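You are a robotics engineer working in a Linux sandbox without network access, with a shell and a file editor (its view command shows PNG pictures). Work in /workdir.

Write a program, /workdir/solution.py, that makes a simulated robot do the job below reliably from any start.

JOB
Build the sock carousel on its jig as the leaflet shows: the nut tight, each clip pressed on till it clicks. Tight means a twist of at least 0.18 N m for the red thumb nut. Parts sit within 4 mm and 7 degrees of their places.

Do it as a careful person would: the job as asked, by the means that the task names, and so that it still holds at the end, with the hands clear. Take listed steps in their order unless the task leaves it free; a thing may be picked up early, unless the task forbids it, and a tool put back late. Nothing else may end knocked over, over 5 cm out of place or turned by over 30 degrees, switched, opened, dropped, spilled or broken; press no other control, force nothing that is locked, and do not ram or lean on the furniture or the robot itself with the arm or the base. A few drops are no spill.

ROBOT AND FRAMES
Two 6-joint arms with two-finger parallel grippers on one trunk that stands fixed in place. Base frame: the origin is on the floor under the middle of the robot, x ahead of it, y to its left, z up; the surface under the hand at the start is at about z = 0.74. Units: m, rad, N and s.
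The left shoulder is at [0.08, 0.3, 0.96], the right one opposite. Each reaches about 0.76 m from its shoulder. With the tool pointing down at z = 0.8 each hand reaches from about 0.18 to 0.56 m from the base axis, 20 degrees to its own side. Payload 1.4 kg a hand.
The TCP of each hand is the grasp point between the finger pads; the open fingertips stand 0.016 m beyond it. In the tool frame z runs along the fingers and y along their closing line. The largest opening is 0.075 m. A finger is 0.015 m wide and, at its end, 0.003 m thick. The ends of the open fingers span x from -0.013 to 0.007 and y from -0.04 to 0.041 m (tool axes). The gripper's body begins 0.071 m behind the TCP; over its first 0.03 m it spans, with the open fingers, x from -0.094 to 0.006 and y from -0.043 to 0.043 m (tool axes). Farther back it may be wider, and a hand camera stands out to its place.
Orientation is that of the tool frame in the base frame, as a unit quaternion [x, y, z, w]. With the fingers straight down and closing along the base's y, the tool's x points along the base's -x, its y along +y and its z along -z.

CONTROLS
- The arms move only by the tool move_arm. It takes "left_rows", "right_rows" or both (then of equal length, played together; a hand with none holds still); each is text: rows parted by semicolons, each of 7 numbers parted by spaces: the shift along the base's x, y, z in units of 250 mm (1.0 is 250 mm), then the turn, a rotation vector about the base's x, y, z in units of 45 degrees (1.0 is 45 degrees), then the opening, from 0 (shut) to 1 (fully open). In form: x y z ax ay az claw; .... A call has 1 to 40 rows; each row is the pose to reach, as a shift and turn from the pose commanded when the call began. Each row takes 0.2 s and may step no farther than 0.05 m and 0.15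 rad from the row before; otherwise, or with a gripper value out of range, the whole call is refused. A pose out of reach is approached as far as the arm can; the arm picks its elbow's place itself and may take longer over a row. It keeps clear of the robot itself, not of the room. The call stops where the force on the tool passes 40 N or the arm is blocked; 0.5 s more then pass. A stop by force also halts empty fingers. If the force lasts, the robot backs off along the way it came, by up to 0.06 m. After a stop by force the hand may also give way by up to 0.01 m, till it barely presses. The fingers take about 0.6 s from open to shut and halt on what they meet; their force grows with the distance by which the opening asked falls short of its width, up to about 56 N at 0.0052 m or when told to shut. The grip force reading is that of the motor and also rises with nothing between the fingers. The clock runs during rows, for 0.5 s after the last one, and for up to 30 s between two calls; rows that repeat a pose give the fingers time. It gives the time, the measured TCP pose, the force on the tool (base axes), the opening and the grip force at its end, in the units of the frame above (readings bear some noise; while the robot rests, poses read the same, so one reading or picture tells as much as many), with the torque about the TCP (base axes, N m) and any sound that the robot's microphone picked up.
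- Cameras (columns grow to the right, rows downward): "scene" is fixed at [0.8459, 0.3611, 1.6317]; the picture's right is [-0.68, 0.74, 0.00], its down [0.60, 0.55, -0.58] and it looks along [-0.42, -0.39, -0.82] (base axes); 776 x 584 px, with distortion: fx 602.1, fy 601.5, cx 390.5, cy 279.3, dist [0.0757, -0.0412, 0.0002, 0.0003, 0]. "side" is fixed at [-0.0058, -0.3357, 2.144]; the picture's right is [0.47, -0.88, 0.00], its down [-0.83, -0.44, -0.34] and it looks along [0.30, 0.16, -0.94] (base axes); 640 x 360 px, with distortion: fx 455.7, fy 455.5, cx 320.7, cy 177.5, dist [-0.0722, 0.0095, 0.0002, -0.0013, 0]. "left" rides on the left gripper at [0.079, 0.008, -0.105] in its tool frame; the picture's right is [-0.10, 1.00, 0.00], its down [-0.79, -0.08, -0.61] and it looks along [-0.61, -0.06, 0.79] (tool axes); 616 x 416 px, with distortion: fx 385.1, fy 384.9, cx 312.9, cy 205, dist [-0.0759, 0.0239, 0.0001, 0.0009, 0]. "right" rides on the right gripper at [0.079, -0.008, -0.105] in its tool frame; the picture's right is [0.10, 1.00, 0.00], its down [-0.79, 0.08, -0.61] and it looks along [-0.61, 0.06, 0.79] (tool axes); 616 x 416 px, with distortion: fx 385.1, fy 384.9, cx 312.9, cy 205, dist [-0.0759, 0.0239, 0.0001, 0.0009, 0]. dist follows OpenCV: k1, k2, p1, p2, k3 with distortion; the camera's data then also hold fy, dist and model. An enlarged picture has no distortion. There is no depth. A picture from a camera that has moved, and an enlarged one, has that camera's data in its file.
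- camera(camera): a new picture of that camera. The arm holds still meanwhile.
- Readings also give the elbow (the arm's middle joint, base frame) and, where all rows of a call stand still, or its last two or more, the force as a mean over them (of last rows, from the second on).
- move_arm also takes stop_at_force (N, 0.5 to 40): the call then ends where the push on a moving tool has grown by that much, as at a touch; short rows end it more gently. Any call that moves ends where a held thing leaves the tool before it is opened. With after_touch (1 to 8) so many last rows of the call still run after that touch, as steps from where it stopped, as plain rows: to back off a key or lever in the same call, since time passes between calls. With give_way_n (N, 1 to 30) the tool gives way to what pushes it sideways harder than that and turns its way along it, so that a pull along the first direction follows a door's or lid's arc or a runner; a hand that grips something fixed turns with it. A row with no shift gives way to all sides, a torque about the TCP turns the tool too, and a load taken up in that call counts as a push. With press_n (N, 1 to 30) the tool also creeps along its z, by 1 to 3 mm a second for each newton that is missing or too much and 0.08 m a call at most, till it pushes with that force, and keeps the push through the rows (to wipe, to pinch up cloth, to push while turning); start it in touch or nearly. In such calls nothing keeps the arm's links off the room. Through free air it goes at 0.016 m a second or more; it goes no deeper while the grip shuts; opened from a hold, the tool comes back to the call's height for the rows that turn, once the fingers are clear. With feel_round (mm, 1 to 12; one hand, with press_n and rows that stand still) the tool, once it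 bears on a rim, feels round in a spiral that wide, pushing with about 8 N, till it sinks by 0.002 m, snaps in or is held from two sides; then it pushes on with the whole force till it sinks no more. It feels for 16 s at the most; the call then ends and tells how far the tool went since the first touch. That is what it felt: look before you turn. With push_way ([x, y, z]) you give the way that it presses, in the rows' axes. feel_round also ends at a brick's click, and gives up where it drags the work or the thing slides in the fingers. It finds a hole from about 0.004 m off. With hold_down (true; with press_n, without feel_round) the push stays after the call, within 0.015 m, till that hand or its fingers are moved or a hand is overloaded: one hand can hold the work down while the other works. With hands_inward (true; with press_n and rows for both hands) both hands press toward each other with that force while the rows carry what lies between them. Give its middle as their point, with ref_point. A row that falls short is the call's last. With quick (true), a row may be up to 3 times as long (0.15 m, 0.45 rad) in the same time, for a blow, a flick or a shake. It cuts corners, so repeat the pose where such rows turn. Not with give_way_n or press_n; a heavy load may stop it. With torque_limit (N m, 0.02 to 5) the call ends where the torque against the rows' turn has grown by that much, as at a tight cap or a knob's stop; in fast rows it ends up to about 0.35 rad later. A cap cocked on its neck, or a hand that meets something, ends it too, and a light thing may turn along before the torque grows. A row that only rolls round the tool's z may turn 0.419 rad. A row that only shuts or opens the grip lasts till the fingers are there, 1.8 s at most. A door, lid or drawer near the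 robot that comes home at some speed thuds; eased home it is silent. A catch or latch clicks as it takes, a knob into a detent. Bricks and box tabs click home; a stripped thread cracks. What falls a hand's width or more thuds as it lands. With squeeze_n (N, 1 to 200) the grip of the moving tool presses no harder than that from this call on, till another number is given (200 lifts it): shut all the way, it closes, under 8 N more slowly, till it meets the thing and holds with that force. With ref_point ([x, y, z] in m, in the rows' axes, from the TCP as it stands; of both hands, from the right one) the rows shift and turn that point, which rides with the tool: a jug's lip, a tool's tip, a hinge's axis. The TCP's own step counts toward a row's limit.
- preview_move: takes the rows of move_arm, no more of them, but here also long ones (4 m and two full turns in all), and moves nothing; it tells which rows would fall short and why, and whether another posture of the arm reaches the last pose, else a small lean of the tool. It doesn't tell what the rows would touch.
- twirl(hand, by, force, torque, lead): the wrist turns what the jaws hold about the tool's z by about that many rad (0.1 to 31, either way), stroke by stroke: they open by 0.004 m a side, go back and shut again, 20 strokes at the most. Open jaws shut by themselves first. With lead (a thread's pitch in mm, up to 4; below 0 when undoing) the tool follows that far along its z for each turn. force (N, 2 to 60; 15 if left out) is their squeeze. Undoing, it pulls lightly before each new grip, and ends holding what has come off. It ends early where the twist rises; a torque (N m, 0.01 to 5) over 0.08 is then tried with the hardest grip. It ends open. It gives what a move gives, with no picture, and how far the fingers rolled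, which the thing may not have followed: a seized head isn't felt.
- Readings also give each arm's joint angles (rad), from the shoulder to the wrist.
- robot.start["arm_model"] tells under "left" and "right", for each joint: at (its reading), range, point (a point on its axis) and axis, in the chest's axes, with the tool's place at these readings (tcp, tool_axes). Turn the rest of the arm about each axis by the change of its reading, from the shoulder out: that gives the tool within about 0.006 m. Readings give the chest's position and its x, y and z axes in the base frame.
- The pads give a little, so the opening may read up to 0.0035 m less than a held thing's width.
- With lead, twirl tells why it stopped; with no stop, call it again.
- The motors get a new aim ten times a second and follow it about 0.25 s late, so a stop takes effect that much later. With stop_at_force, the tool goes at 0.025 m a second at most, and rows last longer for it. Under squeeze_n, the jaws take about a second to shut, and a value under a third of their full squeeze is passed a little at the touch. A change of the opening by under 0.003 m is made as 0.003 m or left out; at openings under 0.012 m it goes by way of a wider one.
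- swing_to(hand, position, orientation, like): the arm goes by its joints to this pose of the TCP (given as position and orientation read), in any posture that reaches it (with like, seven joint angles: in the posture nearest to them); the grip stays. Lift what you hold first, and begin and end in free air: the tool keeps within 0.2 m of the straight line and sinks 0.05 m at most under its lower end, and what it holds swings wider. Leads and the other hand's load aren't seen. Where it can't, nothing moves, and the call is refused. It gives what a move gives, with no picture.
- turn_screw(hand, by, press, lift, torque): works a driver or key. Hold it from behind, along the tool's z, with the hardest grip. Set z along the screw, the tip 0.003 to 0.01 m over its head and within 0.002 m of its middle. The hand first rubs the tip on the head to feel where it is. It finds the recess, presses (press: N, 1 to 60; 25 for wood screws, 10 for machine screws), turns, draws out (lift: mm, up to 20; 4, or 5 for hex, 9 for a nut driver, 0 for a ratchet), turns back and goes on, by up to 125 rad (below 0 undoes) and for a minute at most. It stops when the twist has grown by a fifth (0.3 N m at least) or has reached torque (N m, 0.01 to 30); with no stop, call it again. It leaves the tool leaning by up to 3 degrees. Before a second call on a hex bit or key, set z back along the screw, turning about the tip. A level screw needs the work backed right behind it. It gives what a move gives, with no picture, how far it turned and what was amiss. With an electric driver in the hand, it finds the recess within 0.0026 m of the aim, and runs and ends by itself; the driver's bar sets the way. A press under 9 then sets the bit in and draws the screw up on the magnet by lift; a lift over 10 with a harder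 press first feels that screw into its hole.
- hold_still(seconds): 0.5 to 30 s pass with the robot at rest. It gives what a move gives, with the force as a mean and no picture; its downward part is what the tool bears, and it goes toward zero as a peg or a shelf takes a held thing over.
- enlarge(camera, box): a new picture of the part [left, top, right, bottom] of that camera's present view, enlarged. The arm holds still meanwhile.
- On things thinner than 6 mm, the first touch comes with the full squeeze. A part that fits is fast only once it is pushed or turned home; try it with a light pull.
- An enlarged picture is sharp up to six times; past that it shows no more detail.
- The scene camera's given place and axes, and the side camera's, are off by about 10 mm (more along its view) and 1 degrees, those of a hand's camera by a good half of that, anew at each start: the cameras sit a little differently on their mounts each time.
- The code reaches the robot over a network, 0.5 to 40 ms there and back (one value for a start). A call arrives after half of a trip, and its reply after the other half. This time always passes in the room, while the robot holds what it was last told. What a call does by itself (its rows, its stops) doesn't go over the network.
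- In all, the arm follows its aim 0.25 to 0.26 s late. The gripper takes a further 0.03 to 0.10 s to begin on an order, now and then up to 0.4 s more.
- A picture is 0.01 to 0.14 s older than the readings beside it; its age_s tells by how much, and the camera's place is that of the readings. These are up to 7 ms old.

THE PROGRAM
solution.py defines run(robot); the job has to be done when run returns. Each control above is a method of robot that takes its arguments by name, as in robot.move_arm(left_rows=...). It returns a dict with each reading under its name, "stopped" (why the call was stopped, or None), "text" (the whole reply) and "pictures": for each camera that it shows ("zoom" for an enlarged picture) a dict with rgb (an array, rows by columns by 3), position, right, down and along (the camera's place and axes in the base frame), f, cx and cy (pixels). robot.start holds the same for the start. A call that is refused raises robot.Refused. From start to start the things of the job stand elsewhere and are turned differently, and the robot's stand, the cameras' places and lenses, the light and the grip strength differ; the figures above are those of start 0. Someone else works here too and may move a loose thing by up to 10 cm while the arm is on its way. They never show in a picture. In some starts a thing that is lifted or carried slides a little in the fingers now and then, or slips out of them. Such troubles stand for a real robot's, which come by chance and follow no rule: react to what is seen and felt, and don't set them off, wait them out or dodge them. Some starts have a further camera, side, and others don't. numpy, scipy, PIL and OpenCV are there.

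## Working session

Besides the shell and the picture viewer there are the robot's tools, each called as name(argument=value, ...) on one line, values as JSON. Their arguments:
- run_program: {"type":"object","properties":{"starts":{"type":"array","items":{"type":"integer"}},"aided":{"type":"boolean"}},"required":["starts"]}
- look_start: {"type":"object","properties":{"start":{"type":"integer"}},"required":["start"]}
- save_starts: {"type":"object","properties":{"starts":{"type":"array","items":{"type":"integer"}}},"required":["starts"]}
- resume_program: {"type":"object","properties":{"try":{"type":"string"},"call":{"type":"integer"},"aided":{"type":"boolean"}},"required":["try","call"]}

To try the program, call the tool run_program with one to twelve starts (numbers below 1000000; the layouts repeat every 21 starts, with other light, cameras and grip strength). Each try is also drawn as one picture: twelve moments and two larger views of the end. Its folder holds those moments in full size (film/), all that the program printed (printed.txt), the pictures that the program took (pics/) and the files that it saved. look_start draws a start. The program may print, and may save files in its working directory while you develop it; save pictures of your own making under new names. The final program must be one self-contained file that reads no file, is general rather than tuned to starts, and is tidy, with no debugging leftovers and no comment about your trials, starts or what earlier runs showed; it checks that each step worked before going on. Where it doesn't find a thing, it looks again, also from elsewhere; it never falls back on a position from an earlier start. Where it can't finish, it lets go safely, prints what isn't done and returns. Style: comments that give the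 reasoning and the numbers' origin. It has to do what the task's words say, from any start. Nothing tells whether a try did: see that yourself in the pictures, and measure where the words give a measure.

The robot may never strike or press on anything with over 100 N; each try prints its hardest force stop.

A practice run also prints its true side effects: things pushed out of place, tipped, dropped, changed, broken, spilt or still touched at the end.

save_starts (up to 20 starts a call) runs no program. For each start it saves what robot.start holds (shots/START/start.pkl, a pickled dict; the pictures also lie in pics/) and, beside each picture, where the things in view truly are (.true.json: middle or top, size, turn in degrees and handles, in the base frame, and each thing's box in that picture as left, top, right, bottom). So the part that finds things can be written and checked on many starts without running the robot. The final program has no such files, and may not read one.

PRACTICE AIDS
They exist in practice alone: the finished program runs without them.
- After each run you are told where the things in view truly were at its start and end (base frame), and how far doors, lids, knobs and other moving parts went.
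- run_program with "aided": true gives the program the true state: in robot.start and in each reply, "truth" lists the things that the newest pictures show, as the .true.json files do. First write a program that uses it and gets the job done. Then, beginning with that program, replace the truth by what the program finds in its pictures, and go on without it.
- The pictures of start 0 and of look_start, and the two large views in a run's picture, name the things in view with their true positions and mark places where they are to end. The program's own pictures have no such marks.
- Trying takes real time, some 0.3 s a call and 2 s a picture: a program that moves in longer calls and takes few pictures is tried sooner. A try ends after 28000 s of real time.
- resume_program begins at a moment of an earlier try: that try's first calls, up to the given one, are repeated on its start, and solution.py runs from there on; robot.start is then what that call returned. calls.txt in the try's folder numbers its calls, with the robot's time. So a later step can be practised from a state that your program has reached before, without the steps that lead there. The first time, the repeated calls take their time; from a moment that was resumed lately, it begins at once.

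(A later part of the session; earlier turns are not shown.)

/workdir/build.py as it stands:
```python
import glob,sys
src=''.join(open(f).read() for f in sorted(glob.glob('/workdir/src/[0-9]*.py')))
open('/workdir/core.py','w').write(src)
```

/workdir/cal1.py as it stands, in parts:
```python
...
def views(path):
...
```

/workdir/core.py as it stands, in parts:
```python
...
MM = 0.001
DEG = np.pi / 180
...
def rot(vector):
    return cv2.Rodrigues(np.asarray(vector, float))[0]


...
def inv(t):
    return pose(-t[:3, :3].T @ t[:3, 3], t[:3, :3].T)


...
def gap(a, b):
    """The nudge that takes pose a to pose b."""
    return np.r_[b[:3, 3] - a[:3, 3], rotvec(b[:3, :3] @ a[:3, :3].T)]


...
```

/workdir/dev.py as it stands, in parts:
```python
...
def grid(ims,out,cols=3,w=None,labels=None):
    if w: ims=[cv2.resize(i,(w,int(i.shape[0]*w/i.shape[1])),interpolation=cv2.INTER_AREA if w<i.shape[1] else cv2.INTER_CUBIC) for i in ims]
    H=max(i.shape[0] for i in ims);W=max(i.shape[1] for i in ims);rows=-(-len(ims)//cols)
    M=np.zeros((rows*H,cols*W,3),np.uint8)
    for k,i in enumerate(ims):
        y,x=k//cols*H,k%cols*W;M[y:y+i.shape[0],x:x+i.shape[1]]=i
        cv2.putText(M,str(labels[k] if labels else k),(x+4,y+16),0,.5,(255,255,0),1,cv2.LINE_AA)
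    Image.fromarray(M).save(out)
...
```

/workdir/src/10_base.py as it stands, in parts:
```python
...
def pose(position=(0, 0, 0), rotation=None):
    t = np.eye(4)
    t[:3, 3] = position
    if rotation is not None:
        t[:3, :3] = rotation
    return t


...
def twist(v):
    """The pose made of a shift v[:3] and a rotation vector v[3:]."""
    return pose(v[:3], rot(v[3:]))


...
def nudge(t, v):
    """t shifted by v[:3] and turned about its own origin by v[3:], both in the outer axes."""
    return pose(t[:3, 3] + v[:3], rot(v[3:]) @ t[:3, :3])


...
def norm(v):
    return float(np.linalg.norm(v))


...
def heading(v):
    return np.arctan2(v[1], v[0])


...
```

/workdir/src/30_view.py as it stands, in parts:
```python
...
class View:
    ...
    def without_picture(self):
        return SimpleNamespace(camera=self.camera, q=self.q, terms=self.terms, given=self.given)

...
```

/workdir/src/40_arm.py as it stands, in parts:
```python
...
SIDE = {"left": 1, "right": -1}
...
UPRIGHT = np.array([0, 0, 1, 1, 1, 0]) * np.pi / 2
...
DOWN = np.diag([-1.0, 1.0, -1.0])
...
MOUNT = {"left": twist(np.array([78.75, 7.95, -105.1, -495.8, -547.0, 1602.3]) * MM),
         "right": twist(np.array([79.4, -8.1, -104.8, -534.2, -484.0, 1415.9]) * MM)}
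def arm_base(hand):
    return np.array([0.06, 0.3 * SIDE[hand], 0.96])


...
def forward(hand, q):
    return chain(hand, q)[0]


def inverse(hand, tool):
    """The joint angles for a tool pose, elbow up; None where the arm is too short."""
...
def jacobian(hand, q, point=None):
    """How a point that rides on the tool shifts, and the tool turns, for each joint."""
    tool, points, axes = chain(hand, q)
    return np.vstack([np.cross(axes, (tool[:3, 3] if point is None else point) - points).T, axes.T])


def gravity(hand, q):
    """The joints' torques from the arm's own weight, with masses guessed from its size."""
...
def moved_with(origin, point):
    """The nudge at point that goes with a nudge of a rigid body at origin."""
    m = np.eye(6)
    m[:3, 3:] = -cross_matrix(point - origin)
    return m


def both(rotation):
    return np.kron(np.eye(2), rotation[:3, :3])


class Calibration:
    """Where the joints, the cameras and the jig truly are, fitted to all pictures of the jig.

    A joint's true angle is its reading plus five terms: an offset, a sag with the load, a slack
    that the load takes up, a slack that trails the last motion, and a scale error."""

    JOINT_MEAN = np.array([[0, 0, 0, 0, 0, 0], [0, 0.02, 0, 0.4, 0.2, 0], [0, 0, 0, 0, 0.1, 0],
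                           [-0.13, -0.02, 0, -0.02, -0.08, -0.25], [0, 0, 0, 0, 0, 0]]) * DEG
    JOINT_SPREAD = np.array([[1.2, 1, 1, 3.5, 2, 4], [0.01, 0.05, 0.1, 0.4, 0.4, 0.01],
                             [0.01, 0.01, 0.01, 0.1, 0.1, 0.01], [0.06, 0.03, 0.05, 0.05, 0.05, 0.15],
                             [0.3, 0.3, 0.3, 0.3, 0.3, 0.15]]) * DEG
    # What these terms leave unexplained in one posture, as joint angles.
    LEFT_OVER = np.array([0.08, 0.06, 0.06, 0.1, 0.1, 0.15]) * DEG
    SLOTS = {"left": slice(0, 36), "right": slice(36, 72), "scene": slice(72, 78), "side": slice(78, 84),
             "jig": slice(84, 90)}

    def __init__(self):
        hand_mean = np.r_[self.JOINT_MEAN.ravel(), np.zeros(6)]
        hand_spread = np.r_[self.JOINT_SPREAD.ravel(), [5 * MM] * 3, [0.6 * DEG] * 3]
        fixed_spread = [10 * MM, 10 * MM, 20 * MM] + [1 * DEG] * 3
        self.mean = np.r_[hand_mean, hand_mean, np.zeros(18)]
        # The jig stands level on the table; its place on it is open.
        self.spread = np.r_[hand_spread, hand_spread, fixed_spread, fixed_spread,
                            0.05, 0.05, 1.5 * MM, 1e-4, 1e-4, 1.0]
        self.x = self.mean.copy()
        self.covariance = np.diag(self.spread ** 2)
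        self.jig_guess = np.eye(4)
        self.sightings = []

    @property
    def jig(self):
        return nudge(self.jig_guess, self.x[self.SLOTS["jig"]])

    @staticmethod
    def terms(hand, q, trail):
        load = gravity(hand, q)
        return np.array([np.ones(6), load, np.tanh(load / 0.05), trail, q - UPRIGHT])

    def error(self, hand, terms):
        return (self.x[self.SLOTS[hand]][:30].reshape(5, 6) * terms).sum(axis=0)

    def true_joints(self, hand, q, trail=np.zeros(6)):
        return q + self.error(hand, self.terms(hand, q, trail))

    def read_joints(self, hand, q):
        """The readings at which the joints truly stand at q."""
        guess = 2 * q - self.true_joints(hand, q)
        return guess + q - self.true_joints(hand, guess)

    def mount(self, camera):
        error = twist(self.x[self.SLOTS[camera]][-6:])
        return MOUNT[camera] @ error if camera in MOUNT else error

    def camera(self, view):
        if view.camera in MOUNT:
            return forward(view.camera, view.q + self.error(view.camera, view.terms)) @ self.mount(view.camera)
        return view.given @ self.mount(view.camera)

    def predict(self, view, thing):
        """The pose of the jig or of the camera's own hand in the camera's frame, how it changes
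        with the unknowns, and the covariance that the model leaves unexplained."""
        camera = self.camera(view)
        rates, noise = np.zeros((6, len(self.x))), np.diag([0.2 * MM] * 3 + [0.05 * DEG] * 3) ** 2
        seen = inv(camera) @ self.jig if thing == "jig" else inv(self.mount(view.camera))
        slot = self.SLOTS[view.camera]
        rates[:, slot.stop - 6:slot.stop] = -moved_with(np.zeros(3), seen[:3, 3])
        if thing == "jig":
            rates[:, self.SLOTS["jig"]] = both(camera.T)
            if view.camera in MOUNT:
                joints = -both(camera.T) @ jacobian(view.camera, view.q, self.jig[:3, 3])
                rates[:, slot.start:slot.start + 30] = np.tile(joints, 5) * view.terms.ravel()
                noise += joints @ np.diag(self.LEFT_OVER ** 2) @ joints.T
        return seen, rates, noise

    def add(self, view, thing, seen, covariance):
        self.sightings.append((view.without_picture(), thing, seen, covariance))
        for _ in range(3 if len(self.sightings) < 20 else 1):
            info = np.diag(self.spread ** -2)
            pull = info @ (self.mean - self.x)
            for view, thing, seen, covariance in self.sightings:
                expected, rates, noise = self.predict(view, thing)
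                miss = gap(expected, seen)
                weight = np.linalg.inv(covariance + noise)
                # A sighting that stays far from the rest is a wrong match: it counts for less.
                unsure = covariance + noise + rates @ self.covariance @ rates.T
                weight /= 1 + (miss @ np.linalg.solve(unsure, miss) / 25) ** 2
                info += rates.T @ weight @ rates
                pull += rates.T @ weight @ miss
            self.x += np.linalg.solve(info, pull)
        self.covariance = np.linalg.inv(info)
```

View /workdir/start0/pics/000_scene.png

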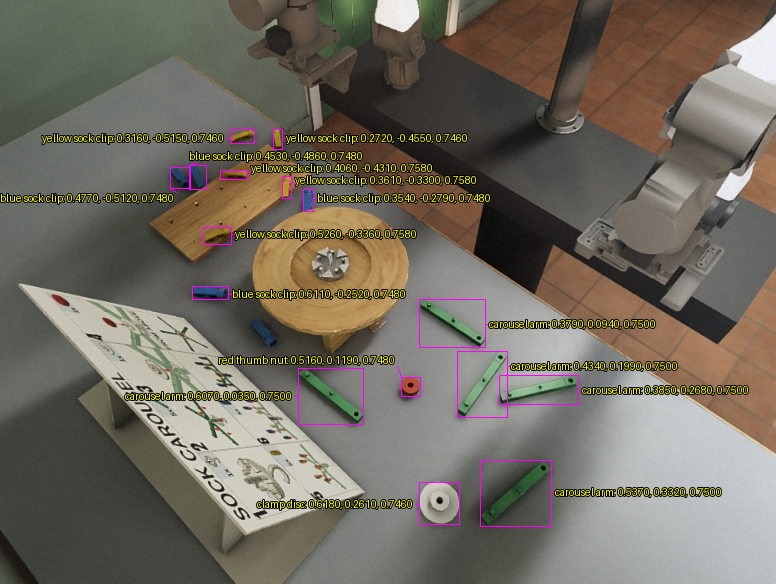

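```bash
cd /workdir; cat > t.py <<'E'
from dev import *
L=pickle.load(open('runs/005_start0/log.pkl','rb'))
for i,l in enumerate(L): print(i,l['tag'],l['cam'],l['box'],round(l['read']['right_grip_width'],4),round(l['read']['left_grip_width'],4),end=' | ')
S=[l for l in L if l['tag'] in('own','ownz')]
grid([l['pic']['rgb'] for l in S[:6]],'v/a.png',3,616)
S=[l for l in L if l['tag'] in('grip',)]
grid([l['pic']['rgb'] for l in S[:9]],'v/b.png',3,616)
E
python3 t.py; cat ba3.py | head -50
```

```text
0 own left None 0.075 0.075 | 1 ownz left [160, 60, 460, 262] 0.075 0.075 | 2 own left None 0.075 0.0379 | 3 ownz left [160, 60, 460, 262] 0.075 0.0379 | 4 own left None 0.075 0.015 | 5 ownz left [160, 60, 460, 262] 0.075 0.015 | 6 own left None 0.075 0.0 | 7 ownz left [160, 60, 460, 262] 0.075 0.0 | 8 own right None 0.075 0.075 | 9 ownz right [160, 60, 460, 262] 0.075 0.075 | 10 own right None 0.0379 0.075 | 11 ownz right [160, 60, 460, 262] 0.0379 0.075 | 12 own right None 0.015 0.075 | 13 ownz right [160, 60, 460, 262] 0.015 0.075 | 14 own right None 0.0 0.075 | 15 ownz right [160, 60, 460, 262] 0.0 0.075 | 16 arm_full left None 0.075 0.075 | 17 arm left [np.float64(86.93864035871763), np.float64(0.0), np.float64(530.9386403587176), np.float64(300.0)] 0.075 0.075 | 18 arm_full left None 0.075 0.075 | 19 arm left [np.float64(81.84053904504208), np.float64(0.0), np.float64(525.8405390450421), np.float64(300.0)] 0.075 0.075 | 20 arm_full left None 0.075 0.075 | 21 arm left [np.float64(90.3347870545781), np.float64(0.0), np.float64(534.3347870545781), np.float64(300.0)] 0.075 0.075 | 22 arm_full left None 0.075 0.075 | 23 arm left [np.float64(85.48342560954882), np.float64(0.0), np.float64(529.4834256095488), np.float64(300.0)] 0.075 0.075 | 24 arm_full left None 0.075 0.075 |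 25 arm left [np.float64(80.74444015745479), np.float64(0.0), np.float64(524.7444401574548), np.float64(300.0)] 0.075 0.075 | 26 arm_full left None 0.075 0.075 | 27 arm left [np.float64(86.87610065592332), np.float64(0.0), np.float64(530.8761006559233), np.float64(300.0)] 0.075 0.075 | 28 nut_full left None 0.075 0.075 | 29 nut left [np.float64(204.34080434897632), np.float64(53.246567539216855), np.float64(411.5408043489763), np.float64(193.24656753921687)] 0.075 0.075 | 30 nut_full left None 0.075 0.075 | 31 nut left [np.float64(202.12493100831173), np.float64(61.75107544844343), np.float64(409.32493100831175), np.float64(201.75107544844343)] 0.075 0.075 | 32 nut_full left None 0.075 0.075 | 33 nut left [np.float64(209.07313399229398), np.float64(61.40839692128509), np.float64(416.273133992294), np.float64(201.4083969212851)] 0.075 0.075 | 34 nut_full left None 0.075 0.075 | 35 nut left [np.float64(204.16979435271642), np.float64(66.59508496872257), np.float64(411.36979435271644), np.float64(206.59508496872257)] 0.075 0.075 | 36 nut_full left None 0.075 0.075 | 37 nut left [np.float64(198.87693606711215), np.float64(59.96612674477754), np.float64(406.0769360671121), np.float64(199.96612674477754)] 0.075 0.075 | 38 nut_full left None 0.075 0.075 | 39 nut left [np.float64(205.12462532848568), np.float64(68.74045778706221), np.float64(412.3246253284857), np.float64(208.7404577870622)] 0.075 0.075 | 40 disc_full left None 0.075 0.075 | 41 disc left [np.float64(181.2937678165148), np.float64(31.575371355702103), np.float64(432.8937678165148), np.float64(201.5753713557021)] 0.075 0.075 | 42 disc_full left None 0.075 0.075 | 43 disc left [np.float64(173.3797172331527), np.float64(41.34981063377147), np.float64(424.9797172331527), np.float64(211.34981063377148)] 0.075 0.075 |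 44 disc_full left None 0.075 0.075 | 45 disc left [np.float64(182.69513820427557), np.float64(35.518615753488646), np.float64(434.2951382042756), np.float64(205.51861575348863)] 0.075 0.075 | 46 yel_full right None 0.075 0.075 | 47 yel right [np.float64(194.6081955736909), np.float64(54.47583470379436), np.float64(431.40819557369093), np.float64(214.47583470379436)] 0.075 0.075 | 48 yel_full right None 0.075 0.075 | 49 yel right [np.float64(202.5430990030089), np.float64(50.12923869878952), np.float64(439.3430990030089), np.float64(210.12923869878952)] 0.075 0.075 | 50 yel_full right None 0.075 0.075 | 51 yel right [np.float64(197.43266478679917), np.float64(53.77810555210084), np.float64(434.2326647867992), np.float64(213.77810555210084)] 0.075 0.075 | 52 blue_full right None 0.075 0.075 | 53 blue right [np.float64(169.80719298142037), np.float64(30.998219872270965), np.float64(465.80719298142037), np.float64(230.99821987227097)] 0.075 0.075 | 54 blue_full right None 0.075 0.075 | 55 blue right [np.float64(168.5194264194957), np.float64(34.1431702598224), np.float64(464.5194264194957), np.float64(234.1431702598224)] 0.075 0.075 | 56 blue_full right None 0.075 0.075 | 57 blue right [np.float64(177.5853998943415), np.float64(30.869415303685685), np.float64(473.5853998943415), np.float64(230.86941530368568)] 0.075 0.075 | 58 blue_full right None 0.075 0.075 | 59 blue right [np.float64(172.36972614350935), np.float64(30.517530397531402), np.float64(468.36972614350935), np.float64(230.5175303975314)] 0.075 0.075 | 60 blue_full right None 0.075 0.075 | 61 blue right [np.float64(170.67358403387084), np.float64(33.3650974722168), np.float64(466.67358403387084), np.float64(233.3650974722168)] 0.075 0.075 | 62 blue_full right None 0.075 0.075 | 63 blue right [np.float64(174.37517058380683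), np.float64(34.32049851631368), np.float64(470.37517058380683), np.float64(234.32049851631368)] 0.075 0.075 | 64 grip_full left None 0.0225 0.075 | 65 grip left [np.float64(174.97059374570165), np.float64(4.214234860242783), np.float64(441.3705937457016), np.float64(184.21423486024278)] 0.0225 0.075 | 66 gripsc scene [np.float64(254.25363935845485), np.float64(14.509951952313429), np.float64(520.2536393584548), np.float64(214.50995195231343)] 0.0225 0.075 | 67 grip_full left None 0.0225 0.075 | 68 grip left [np.float64(173.91008578656897), np.float64(4.338979280510429), np.float64(440.31008578656895), np.float64(184.33897928051044)] 0.0225 0.075 | 69 gripsc scene [np.float64(254.41835046362763), np.float64(12.215167810477965), np.float64(520.4183504636276), np.float64(212.21516781047796)] 0.0225 0.075 | 70 grip_full left None 0.0225 0.075 | 71 grip left [np.float64(173.53892863852957), np.float64(4.580069348437277), np.float64(439.93892863852955), np.float64(184.5800693484373)] 0.0225 0.075 | 72 gripsc scene [np.float64(253.02934320568903), np.float64(10.755299061549607), np.float64(519.029343205689), np.float64(210.7552990615496)] 0.0225 0.075 | 73 grip_full left None 0.0225 0.075 | 74 grip left [np.float64(174.14944506416947), np.float64(4.783019284222021), np.float64(440.54944506416945), np.float64(184.783019284222)] 0.0225 0.075 | 75 gripsc scene [np.float64(249.42582709522003), np.float64(9.879784108997058), np.float64(515.42582709522), np.float64(209.87978410899706)] 0.0225 0.075 | 76 grip_full left None 0.0225 0.075 | 77 grip left [np.float64(175.57345233324867), np.float64(4.734892459249522), np.float64(441.97345233324864), np.float64(184.73489245924952)] 0.0225 0.075 | 78 gripsc scene [np.float64(245.92443503607353), np.float64(10.953156642729994), np.float64(511.92443503607353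), np.float64(210.95315664273)] 0.0225 0.075 | 79 grip_full left None 0.0225 0.075 | 80 grip left [np.float64(177.00218638584448), np.float64(4.377673882076593), np.float64(443.40218638584446), np.float64(184.37767388207658)] 0.0225 0.075 | 81 gripsc scene [np.float64(244.56126820048337), np.float64(13.358741839256822), np.float64(510.56126820048337), np.float64(213.35874183925682)] 0.0225 0.075 | 82 grip_full left None 0.0225 0.075 | 83 grip left [np.float64(175.1823018758716), np.float64(0.04255256375876115), np.float64(441.58230187587156), np.float64(180.04255256375876)] 0.0225 0.075 | 84 gripsc scene [np.float64(217.23676219278815), np.float64(11.678298959807023), np.float64(483.23676219278815), np.float64(211.67829895980702)] 0.0225 0.075 | 85 grip_full left None 0.0225 0.075 | 86 grip left [np.float64(158.94411891062663), np.float64(0.0), np.float64(425.3441189106266), np.float64(180.0)] 0.0225 0.075 | 87 gripsc scene [np.float64(259.74494543789683), np.float64(2.955280273500307), np.float64(525.7449454378968), np.float64(202.9552802735003)] 0.0225 0.075 | from cal1 import *
cal=pickle.load(open('cal0.pkl','rb'));V=views('runs/005_start0/log.pkl')
for v in V: v.pose=cal.camera(v)
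def arm(g): return [([block(g['x0'],g['x0']+124,-g['w'],g['w'],0,g['h']),post(g['r1'],g['h'],g['top1'],g['a'],n=16,chamfer=.5),post(g['r2'],g['h'],g['top2'],g['b'],n=16,chamfer=.5)],[(circle(g['hole'],g['h']),Z)])]
def clip(g):
    body=np.array([(sx*t,sy*g['w'],z) for sx in(1,-1) for sy in(1,-1) for t,z in((g['t'],g['z0']),(g['t2'],g['z1']),(g['tip'],g['L']))])*MM
    return [([post(g['r'],0,g['zs'],n=24),body],[(circle(g['hole'],0),-Z)])]
def disc(g): return [([post(g['r'],0,g['t'],n=40),post(g['rb'],g['t'],g['h'],n=32)],[(circle(g['hole'],g['h']),Z)])]
def nut(g): return [([post(g['r'],g['n'],g['h'],n=32),post(g['rn'],0,g['n'],n=24)],[(circle(g['hole'],g['h']),Z)])]
def lying(c,yaw,L,flip,roll=0):
    return pose(c,rot(Z*(yaw*DEG+flip*np.pi))@rot(Y*93*DEG))@turn(Z,roll)@shift(z=-L/2*MM)
jobs={'arm':(arm,dict(x0=-9,w=7,h=11,r1=2.5,r2=3.5,a=51.5,b=103,top1=19,top2=19,hole=3.4),[pose((.4505,.189,.7365),rot(Z*(3.5*DEG)))@shift(-.053)],[]),
'yel':(clip,dict(r=7,zs=10,t=6,t2=5.9,w=5.5,z0=13,z1=38,tip=3,L=47,hole=2.8),[lying((.316,-.515,.746),-21,47,f) for f in(0,1)],['L']),
'blue':(clip,dict(r=8.5,zs=10,t=7.5,t2=7.4,w=7,z0=13,z1=45,tip=3.5,L=56,hole=3.8),[lying((.453,-.486,.748),69,56,f) for f in(0,1)],['L']),
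'disc':(disc,dict(r=28,t=4,rb=12,h=12,hole=4.5),[pose((.637,.250,.735))],['r']),
'nut':(nut,dict(r=14,h=16,n=5.5,rn=9,hole=4),[pose((.5307,.108,.735))],['r','h'])}
ims=[];out={}
for tag,(make,g,starts,fixed) in jobs.items():
    vs=[v for v in V if v.tag==tag];vf=[v for v in V if v.tag==tag+'_full'];sh=Shape(*make(g)[0]);best=None
    for P in starts:
        mid=sh.corners.mean(0)
        A=np.eye(3)*1e-3;b=A@apply(P,mid)
        for v in vf if tag!='arm' else []:
            d,sc=Edges(v,sh,inv(v.pose)@P,(),2).best_shift(25);r=unit(v.rays(v.project(apply(P,mid))+d));N=np.eye(3)-np.outer(r,r);A+=N;b+=N@v.pose[:3,3]
        P=nudge(P,np.r_[np.linalg.solve(A,b)-apply(P,mid),0,0,0])
        x,C,s=fit_edges([(v,sh,(lambda x,v=v:inv(v.pose)@nudge(P,x)),()) for v in vs],[.005,.005,.003,.03,.03,.1],(14,10,8,6))
        if best is None or np.mean(s)>best[0]: best=np.mean(s),nudge(P,x)
    P=best[1];items=[dict(views=[(v,np.eye(4),[(F75,inv(cal.mount(v.camera)),.002)])],S=inv(v.pose)@P,prior=(.002,.002,.0005,.003,.003,.003)) for v in vs]
    print(tag,best[0])
    for reach in(8,6,4,3): g=ba(items,make,g,[k for k in g if k not in fixed],3,reach)
    sh=Shape(*make(g)[0]);mid=(sh.corners.min(0)+sh.corners.max(0))/2
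    print('  centre',np.array([apply(v.pose@i['S'],mid) for v,i in zip(vs,items)]).mean(0),np.array([apply(v.pose@i['S'],mid) for v,i in zip(vs,items)]).std(0)*1e3,P[:3,2],P[:3,0])
    for v,i in list(zip(vs,items))[:3 if tag in('yel','blue') else 2]:
        u=v.pixels(apply(i['S'],mid));h=110 if tag!='arm' else 130;u=np.clip(u,[h*1.3,h],[616-h*1.3,416-h])
        ims.append(draw(v,[(sh,i['S'])],2,[u[0]-h*1.3,u[1]-h,u[0]+h*1.3,u[1]+h]))
    out[tag]=g;out[tag+'_s']=[(v.without_picture(),i['S'],mid,i['score']) for v,i in zip(vs,items)]
grid(ims[:2]+ims[8:],'v/a.png',3,480);pickle.dump(out,open('parts.pkl','wb'))
```

View /workdir/v/a.png

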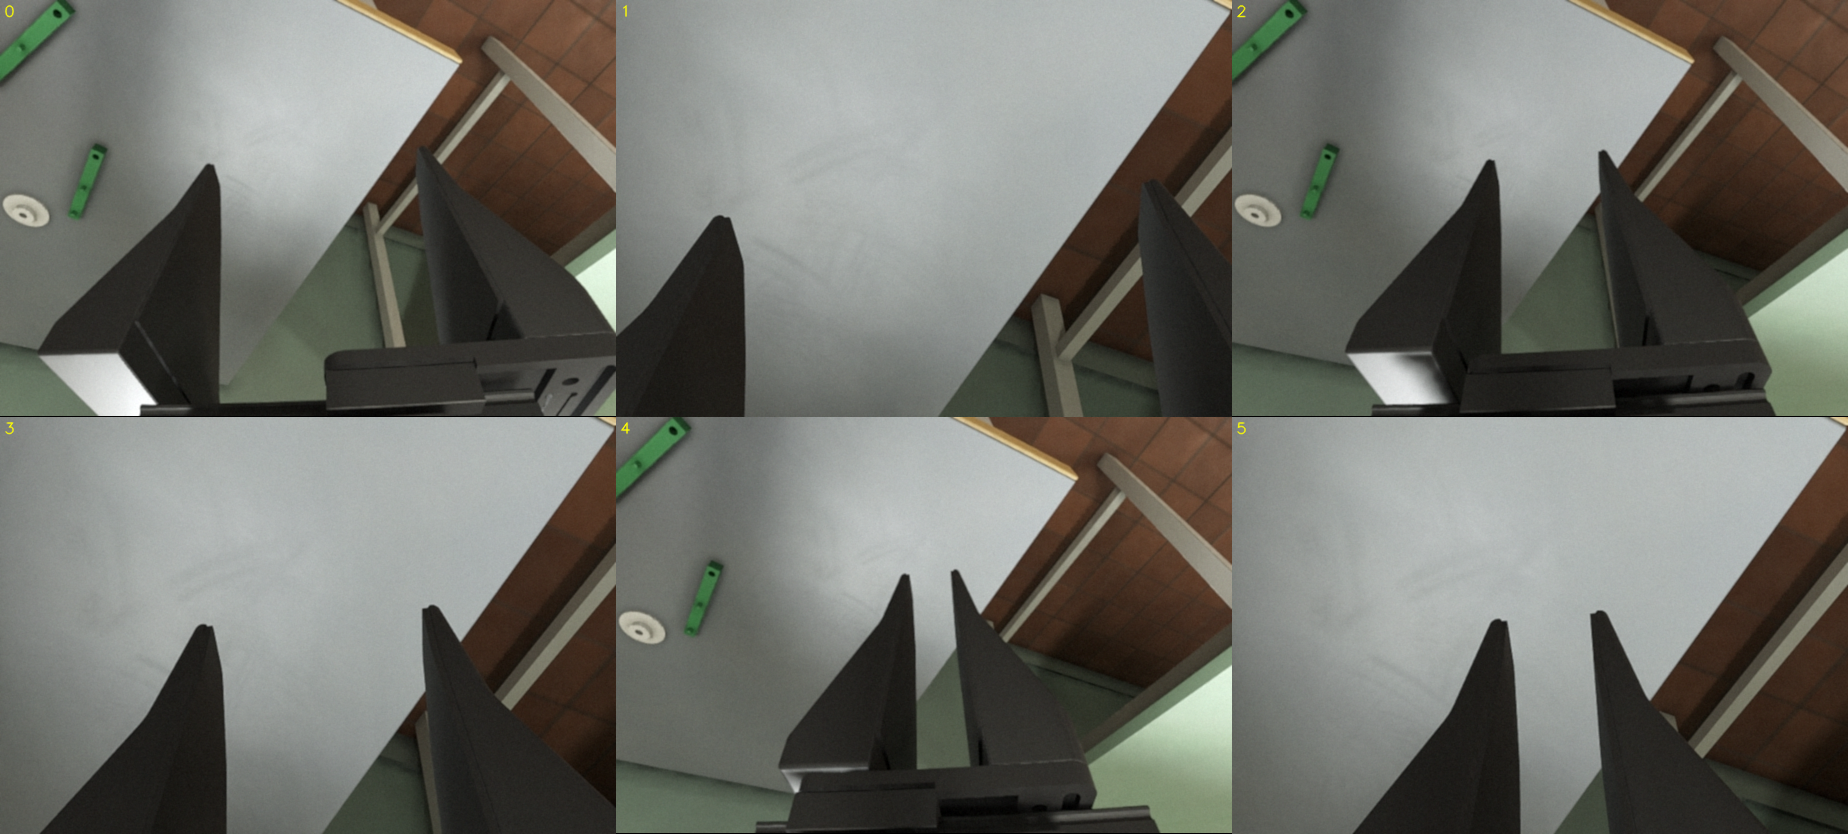

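View /workdir/v/b.png

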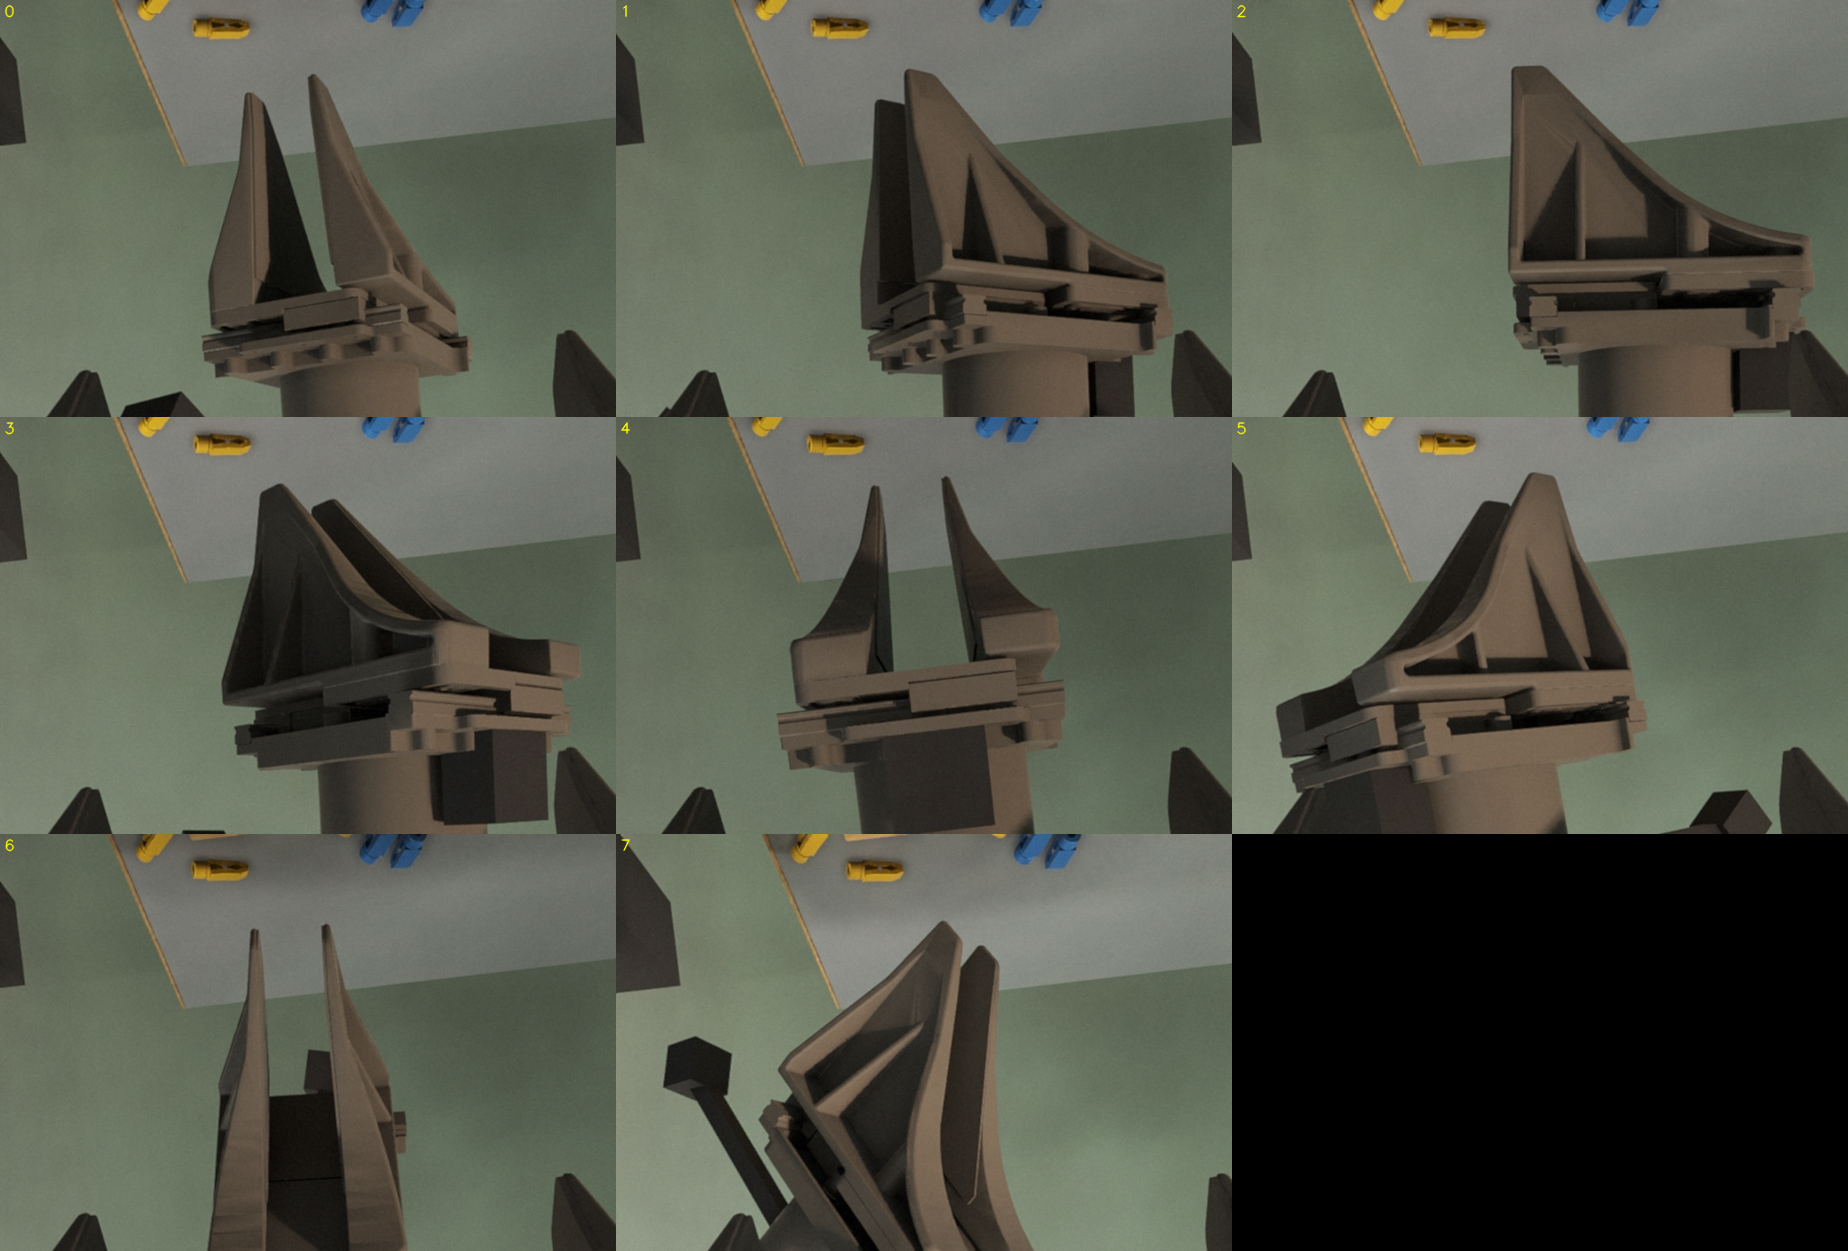

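```bash
cd /workdir; python3 - <<'E'
s=open('src/40_arm.py').read()
i=s.index('class Calibration:')
s=s[:i]+'''class Calibration:
    """Where the arms, the cameras and the jig truly are, fitted to all pictures of the jig.

    An arm has three sets of unknowns: its joints' errors, the place of its base and the place
    of its camera. A joint's true angle is its reading plus five terms: an offset, a sag with the
    load, a slack that the load takes up, a slack that trails the last motion, and a scale error."""

    JOINT_MEAN = np.array([[0, 0, 0, 0, 0, 0], [0, 0.02, 0, 0.4, 0.2, 0], [0, 0, 0, 0, 0.1, 0],
                           [-0.13, -0.02, 0, -0.02, -0.08, -0.25], [0, 0, 0, 0, 0, 0]]) * DEG
    JOINT_SPREAD = np.array([[0.5, 0.5, 0.5, 3.5, 2.5, 4], [0.01, 0.05, 0.1, 0.4, 0.4, 0.01],
                             [0.01, 0.01, 0.01, 0.1, 0.1, 0.01], [0.06, 0.03, 0.05, 0.05, 0.05, 0.15],
                             [0.2, 0.2, 0.2, 0.2, 0.2, 0.15]]) * DEG
    # What these terms leave unexplained in one posture, as joint angles.
    LEFT_OVER = np.array([0.06, 0.04, 0.04, 0.08, 0.08, 0.12]) * DEG
    SLOTS = {"left": slice(0, 42), "right": slice(42, 84), "scene": slice(84, 90), "side": slice(90, 96),
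             "jig": slice(96, 102)}

    def __init__(self):
        hand_mean = np.r_[self.JOINT_MEAN.ravel(), np.zeros(12)]
        hand_spread = np.r_[self.JOINT_SPREAD.ravel(), [12 * MM] * 3, [0.6 * DEG] * 3, [5 * MM] * 3, [0.6 * DEG] * 3]
        fixed_spread = [10 * MM, 10 * MM, 20 * MM] + [1 * DEG] * 3
        self.mean = np.r_[hand_mean, hand_mean, np.zeros(18)]
        # The jig stands level on the table; its place on it is open.
        self.spread = np.r_[hand_spread, hand_spread, fixed_spread, fixed_spread, 0.05, 0.05, 1e-5, 1e-5, 1e-5, 1.0]
        self.x = self.mean.copy()
        self.covariance = np.diag(self.spread ** 2)
        self.jig_guess = np.eye(4)
        self.sightings = []

    @property
    def jig(self):
        return nudge(self.jig_guess, self.x[self.SLOTS["jig"]])

    @staticmethod
    def terms(hand, q, trail):
        load = gravity(hand, q)
        return np.array([np.ones(6), load, np.tanh(load / 0.05), trail, q - UPRIGHT])

    def error(self, hand, terms):
        return (self.x[self.SLOTS[hand]][:30].reshape(5, 6) * terms).sum(axis=0)

    def base(self, hand):
        return nudge(pose(arm_base(hand)), self.x[self.SLOTS[hand]][30:36]) @ pose(-arm_base(hand))

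    def tool(self, hand, q, trail=np.zeros(6)):
        """The tool's true pose when the joints read q."""
        return self.base(hand) @ forward(hand, q + self.error(hand, self.terms(hand, q, trail)))

    def joints(self, hand, tool, trail=np.zeros(6)):
        """What the joints read when the tool truly has this pose; None if the arm is too short."""
        true = inverse(hand, inv(self.base(hand)) @ tool)
        if true is None:
            return None
        guess = true - self.error(hand, self.terms(hand, true, trail))
        return true - self.error(hand, self.terms(hand, guess, trail))

    def mount(self, camera):
        error = twist(self.x[self.SLOTS[camera]][-6:])
        return MOUNT[camera] @ error if camera in MOUNT else error

    def camera(self, view):
        hand = view.camera
        if hand in MOUNT:
            return self.base(hand) @ forward(hand, view.q + self.error(hand, view.terms)) @ self.mount(hand)
        return view.given @ self.mount(hand)

    def predict(self, view, thing):
        """The pose of the jig or of the camera's own hand in the camera's frame, how it changes
        with the unknowns, and the covariance that the model leaves unexplained."""
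        camera, jig = self.camera(view), self.jig
        rates, noise = np.zeros((6, len(self.x))), np.diag([0.2 * MM] * 3 + [0.05 * DEG] * 3) ** 2
        seen = inv(camera) @ jig if thing == "jig" else inv(self.mount(view.camera))
        slot = self.SLOTS[view.camera]
        rates[:, slot.stop - 6:slot.stop] = -moved_with(np.zeros(3), seen[:3, 3])
        if thing == "jig":
            rates[:, self.SLOTS["jig"]] = both(camera.T)
            if view.camera in MOUNT:
                joints = -both(camera.T) @ jacobian(view.camera, view.q, jig[:3, 3])
                rates[:, slot.start:slot.start + 30] = np.tile(joints, 5) * view.terms.ravel()
                rates[:, slot.start + 30:slot.start + 36] = -both(camera.T) @ moved_with(arm_base(view.camera), jig[:3, 3])
                noise += joints @ np.diag(self.LEFT_OVER ** 2) @ joints.T
        return seen, rates, noise

    def expect(self, view, thing):
        """That pose, and the covariance of its error."""
        seen, rates, noise = self.predict(view, thing)
        return seen, noise + rates @ self.covariance @ rates.T

    def add(self, view, thing, seen, covariance):
        self.sightings.append((view.without_picture(), thing, seen, covariance))
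        for _ in range(3 if len(self.sightings) < 20 else 1):
            info = np.diag(self.spread ** -2)
            pull = info @ (self.mean - self.x)
            for view, thing, seen, covariance in self.sightings:
                expected, rates, noise = self.predict(view, thing)
                miss = gap(expected, seen)
                weight = np.linalg.inv(covariance + noise)
                # A sighting that stays far from the rest is a wrong match: it counts for less.
                unsure = covariance + noise + rates @ self.covariance @ rates.T
                weight /= 1 + (miss @ np.linalg.solve(unsure, miss) / 25) ** 2
                info += rates.T @ weight @ rates
                pull += rates.T @ weight @ miss
            self.x += np.linalg.solve(info, pull)
        self.covariance = np.linalg.inv(info)
'''
open('src/40_arm.py','w').write(s)
E
python3 build.py; cat > cal2.py <<'E'
from cal1 import *
data=pickle.load(open('kin1.pkl','rb'));G0=pickle.load(open('G.pkl','rb'))
for scale in(.98,.985,.99,.995,1.):
   for st in(0,8):
    V=[v for v in views(f'runs/004_start{st}/log.pkl') if v.tag=='cal'];D=data[st,'right'][0]+data[st,'left'][0]
    cal=Calibration();J=data[st,'right'][2];cal.jig_guess=pose((*J[:2,3],.82),rot(Z*heading(J[:3,0])));t=time.time();err=[]
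    for v,d in zip(V,D):
        S=d['S'].copy();S[:3,3]*=scale
        err.append(gap(cal.predict(v,'jig')[0],S));cal.add(v,'jig',S,d['C'])
    r=np.array([gap(cal.predict(s[0],'jig')[0],s[2]) for s in cal.sightings])
    print(scale,st,'rms',np.sqrt((r**2).mean(0))*np.r_[[1e3]*3,[57.3]*3],cal.jig[:3,3],round(time.time()-t,1),'prior',round((((cal.x-cal.mean)/cal.spread)**2).sum(),1))
    if scale==.99:
        pickle.dump(cal,open(f'cal{st}.pkl','wb'));print(np.round(np.linalg.norm(np.array(err)[:,:3],axis=1)*1e3,1))
        for h in SIDE:
            x=cal.x[cal.SLOTS[h]];print(np.round(x[:30].reshape(5,6)/DEG,2).tolist(),x[30:33]*1e3,x[33:36]/DEG,x[36:39]*1e3,x[39:]/DEG,np.sqrt(np.diag(cal.covariance))[cal.SLOTS[h]][36:39]*1e3)
            q=inverse(h,pose((.4,.2*SIDE[h],.85),DOWN));print('  tcp err',gap(forward(h,q),cal.tool(h,q))*np.r_[[1e3]*3,[57.3]*3])
print({k:round(v,2) for k,v in G0.items()})
E
OMP_NUM_THREADS=1 python3 cal2.py
```

```text
0.98 0 rms [0.4046 0.3727 0.407  0.1234 0.1421 0.1037] [ 0.4762 -0.1008  0.82  ] 1.0 prior 14.5
0.98 8 rms [0.5176 0.3953 0.4916 0.1261 0.1225 0.1224] [ 0.4261 -0.153   0.82  ] 0.9 prior 22.4
0.985 0 rms [0.3904 0.3688 0.3948 0.1223 0.1356 0.1026] [ 0.4765 -0.1009  0.82  ] 0.9 prior 13.6
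0.985 8 rms [0.5147 0.3931 0.5094 0.1237 0.1191 0.1237] [ 0.4264 -0.1531  0.82  ] 1.0 prior 20.7
0.99 0 rms [0.393  0.3715 0.3996 0.122  0.1303 0.1025] [ 0.4767 -0.1009  0.82  ] 1.1 prior 16.5
[12.6  5.3  1.3  0.5  1.4  0.6  1.4  1.   1.6  0.7  2.   1.3  1.   0.5  0.5  0.5  0.4  0.7  1.1  1.3  0.8  0.7  0.3  0.6  0.2  1.1 25.1  4.7  2.5  1.1  0.8  1.4  2.3
  1.6  0.9  0.9  0.6  1.   0.2  0.8  0.7  0.7  1.1  0.7  0.2  0.4  1.1  1.1  0.8  0.7  0.7  0.4]
[[0.06, -0.02, 0.04, -4.63, 0.81, 0.96], [0.0, 0.06, -0.02, 0.42, 0.18, 0.0], [0.0, -0.0, 0.0, -0.0, 0.13, 0.0], [-0.11, -0.02, 0.02, -0.0, -0.05, -0.26], [0.1, 0.03, 0.13, 0.07, 0.01, 0.06]] [-9.0818  0.2962  5.4238] [ 0.4581 -0.5428 -0.087 ] [-0.103   2.1687 -0.0313] [-0.0766 -0.2322 -0.2117] [1.2139 0.7574 0.9965]
  tcp err [10.706  -3.1394  2.201   0.1327 -4.8244  0.811 ]
[[-0.11, -0.1, -0.05, -1.02, -1.14, -2.73], [0.0, 0.05, -0.01, 0.22, 0.22, -0.0], [0.0, -0.0, -0.0, 0.03, 0.06, -0.0], [-0.14, -0.03, -0.0, 0.0, -0.09, -0.28], [0.15, 0.09, 0.21, -0.09, -0.04, 0.03]] [ 8.7724 -0.5183 -0.3658] [-0.4075 -0.6399 -0.1522] [ 4.066   3.3772 -6.7007] [-0.0602 -0.1663 -0.2022] [1.2391 0.5971 0.7163]
  tcp err [13.1867 -0.6022  0.1418  0.8303 -0.9921  2.5213]
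0.99 8 rms [0.5222 0.3969 0.5371 0.1219 0.1172 0.1258] [ 0.4267 -0.1532  0.82  ] 1.0 prior 23.1
[ 3.6  2.1  2.9  1.7  0.8  1.2  0.2  0.2  1.2  0.6  0.5  0.2  1.4  1.2  0.5  1.1  0.6  1.1  0.3  1.1  1.   1.2  0.8  1.   1.   0.6 25.2  5.   2.8  1.   2.9  3.6  2.1
  1.3  1.4  1.   0.5  2.   1.   0.4  0.5  1.6  0.8  1.4  0.7  0.9  1.9  0.9  0.9  0.8  0.3  1.9]
[[0.13, 0.02, -0.24, -4.4, -1.05, -5.95], [0.0, 0.06, -0.09, 0.25, 0.33, -0.0], [0.0, 0.0, -0.0, -0.0, 0.13, -0.0], [-0.15, -0.05, -0.01, -0.01, -0.07, -0.25], [0.12, 0.13, 0.11, -0.04, -0.07, 0.11]] [-8.9494 -0.1636  2.7934] [ 0.2885 -0.4981 -0.189 ] [ 0.359  -5.8317  4.0764] [0.2768 0.299  0.4942] [1.2496 0.7572 0.9072]
  tcp err [11.089  -5.4703  1.3685 -1.6079 -4.5562 -6.3317]
[[-0.02, 0.15, -0.4, -0.18, 1.15, 0.41], [0.0, 0.05, -0.02, 0.29, 0.33, 0.0], [0.0, 0.0, -0.0, -0.04, 0.17, 0.0], [-0.16, -0.03, -0.02, -0.05, -0.11, -0.3], [-0.1, 0.04, 0.26, -0.07, -0.03, 0.04]] [8.194  0.6567 0.1885] [ 0.0762 -0.517  -0.0324] [ 4.8484 -5.2886 -2.6744] [-0.074   0.1731  0.0064] [1.2804 0.4688 0.5774]
  tcp err [12.2123 -2.0747  0.9855 -1.0449 -0.7841 -0.5089]
0.995 0 rms [0.4123 0.3804 0.4209 0.1225 0.1263 0.1034] [ 0.477 -0.101  0.82 ] 1.0 prior 23.4
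0.995 8 rms [0.5395 0.4064 0.5733 0.1206 0.1166 0.1284] [ 0.427  -0.1533  0.82  ] 0.9 prior 29.5
1.0 0 rms [0.4463 0.3953 0.4565 0.1238 0.1236 0.1053] [ 0.4772 -0.101   0.82  ] 0.9 prior 34.1
1.0 8 rms [0.5659 0.4217 0.6168 0.1199 0.1176 0.1317] [ 0.4273 -0.1534  0.82  ] 1.0 prior 39.8
{'pin_r': np.float64(21.29), 'pin_rad': np.float64(3.06), 'pin_h': np.float64(9.12), 'pin_c': np.float64(-0.02), 'apex': np.float64(14.21), 'wx': np.float64(30.21), 'wy': np.float64(10.57), 'wh': np.float64(5.68), 'plate': np.float64(30.35), 'plate_t': np.float64(7.62), 'stud': np.float64(3.96), 'stud_h': np.float64(35.8), 'stud_c': np.float64(1.59), 'rin': np.float64(66.86), 'rout': 130.0, 'ring_t': np.float64(8.52), 'ring_z': np.float64(-2.04), 'floor': 8.0}
```

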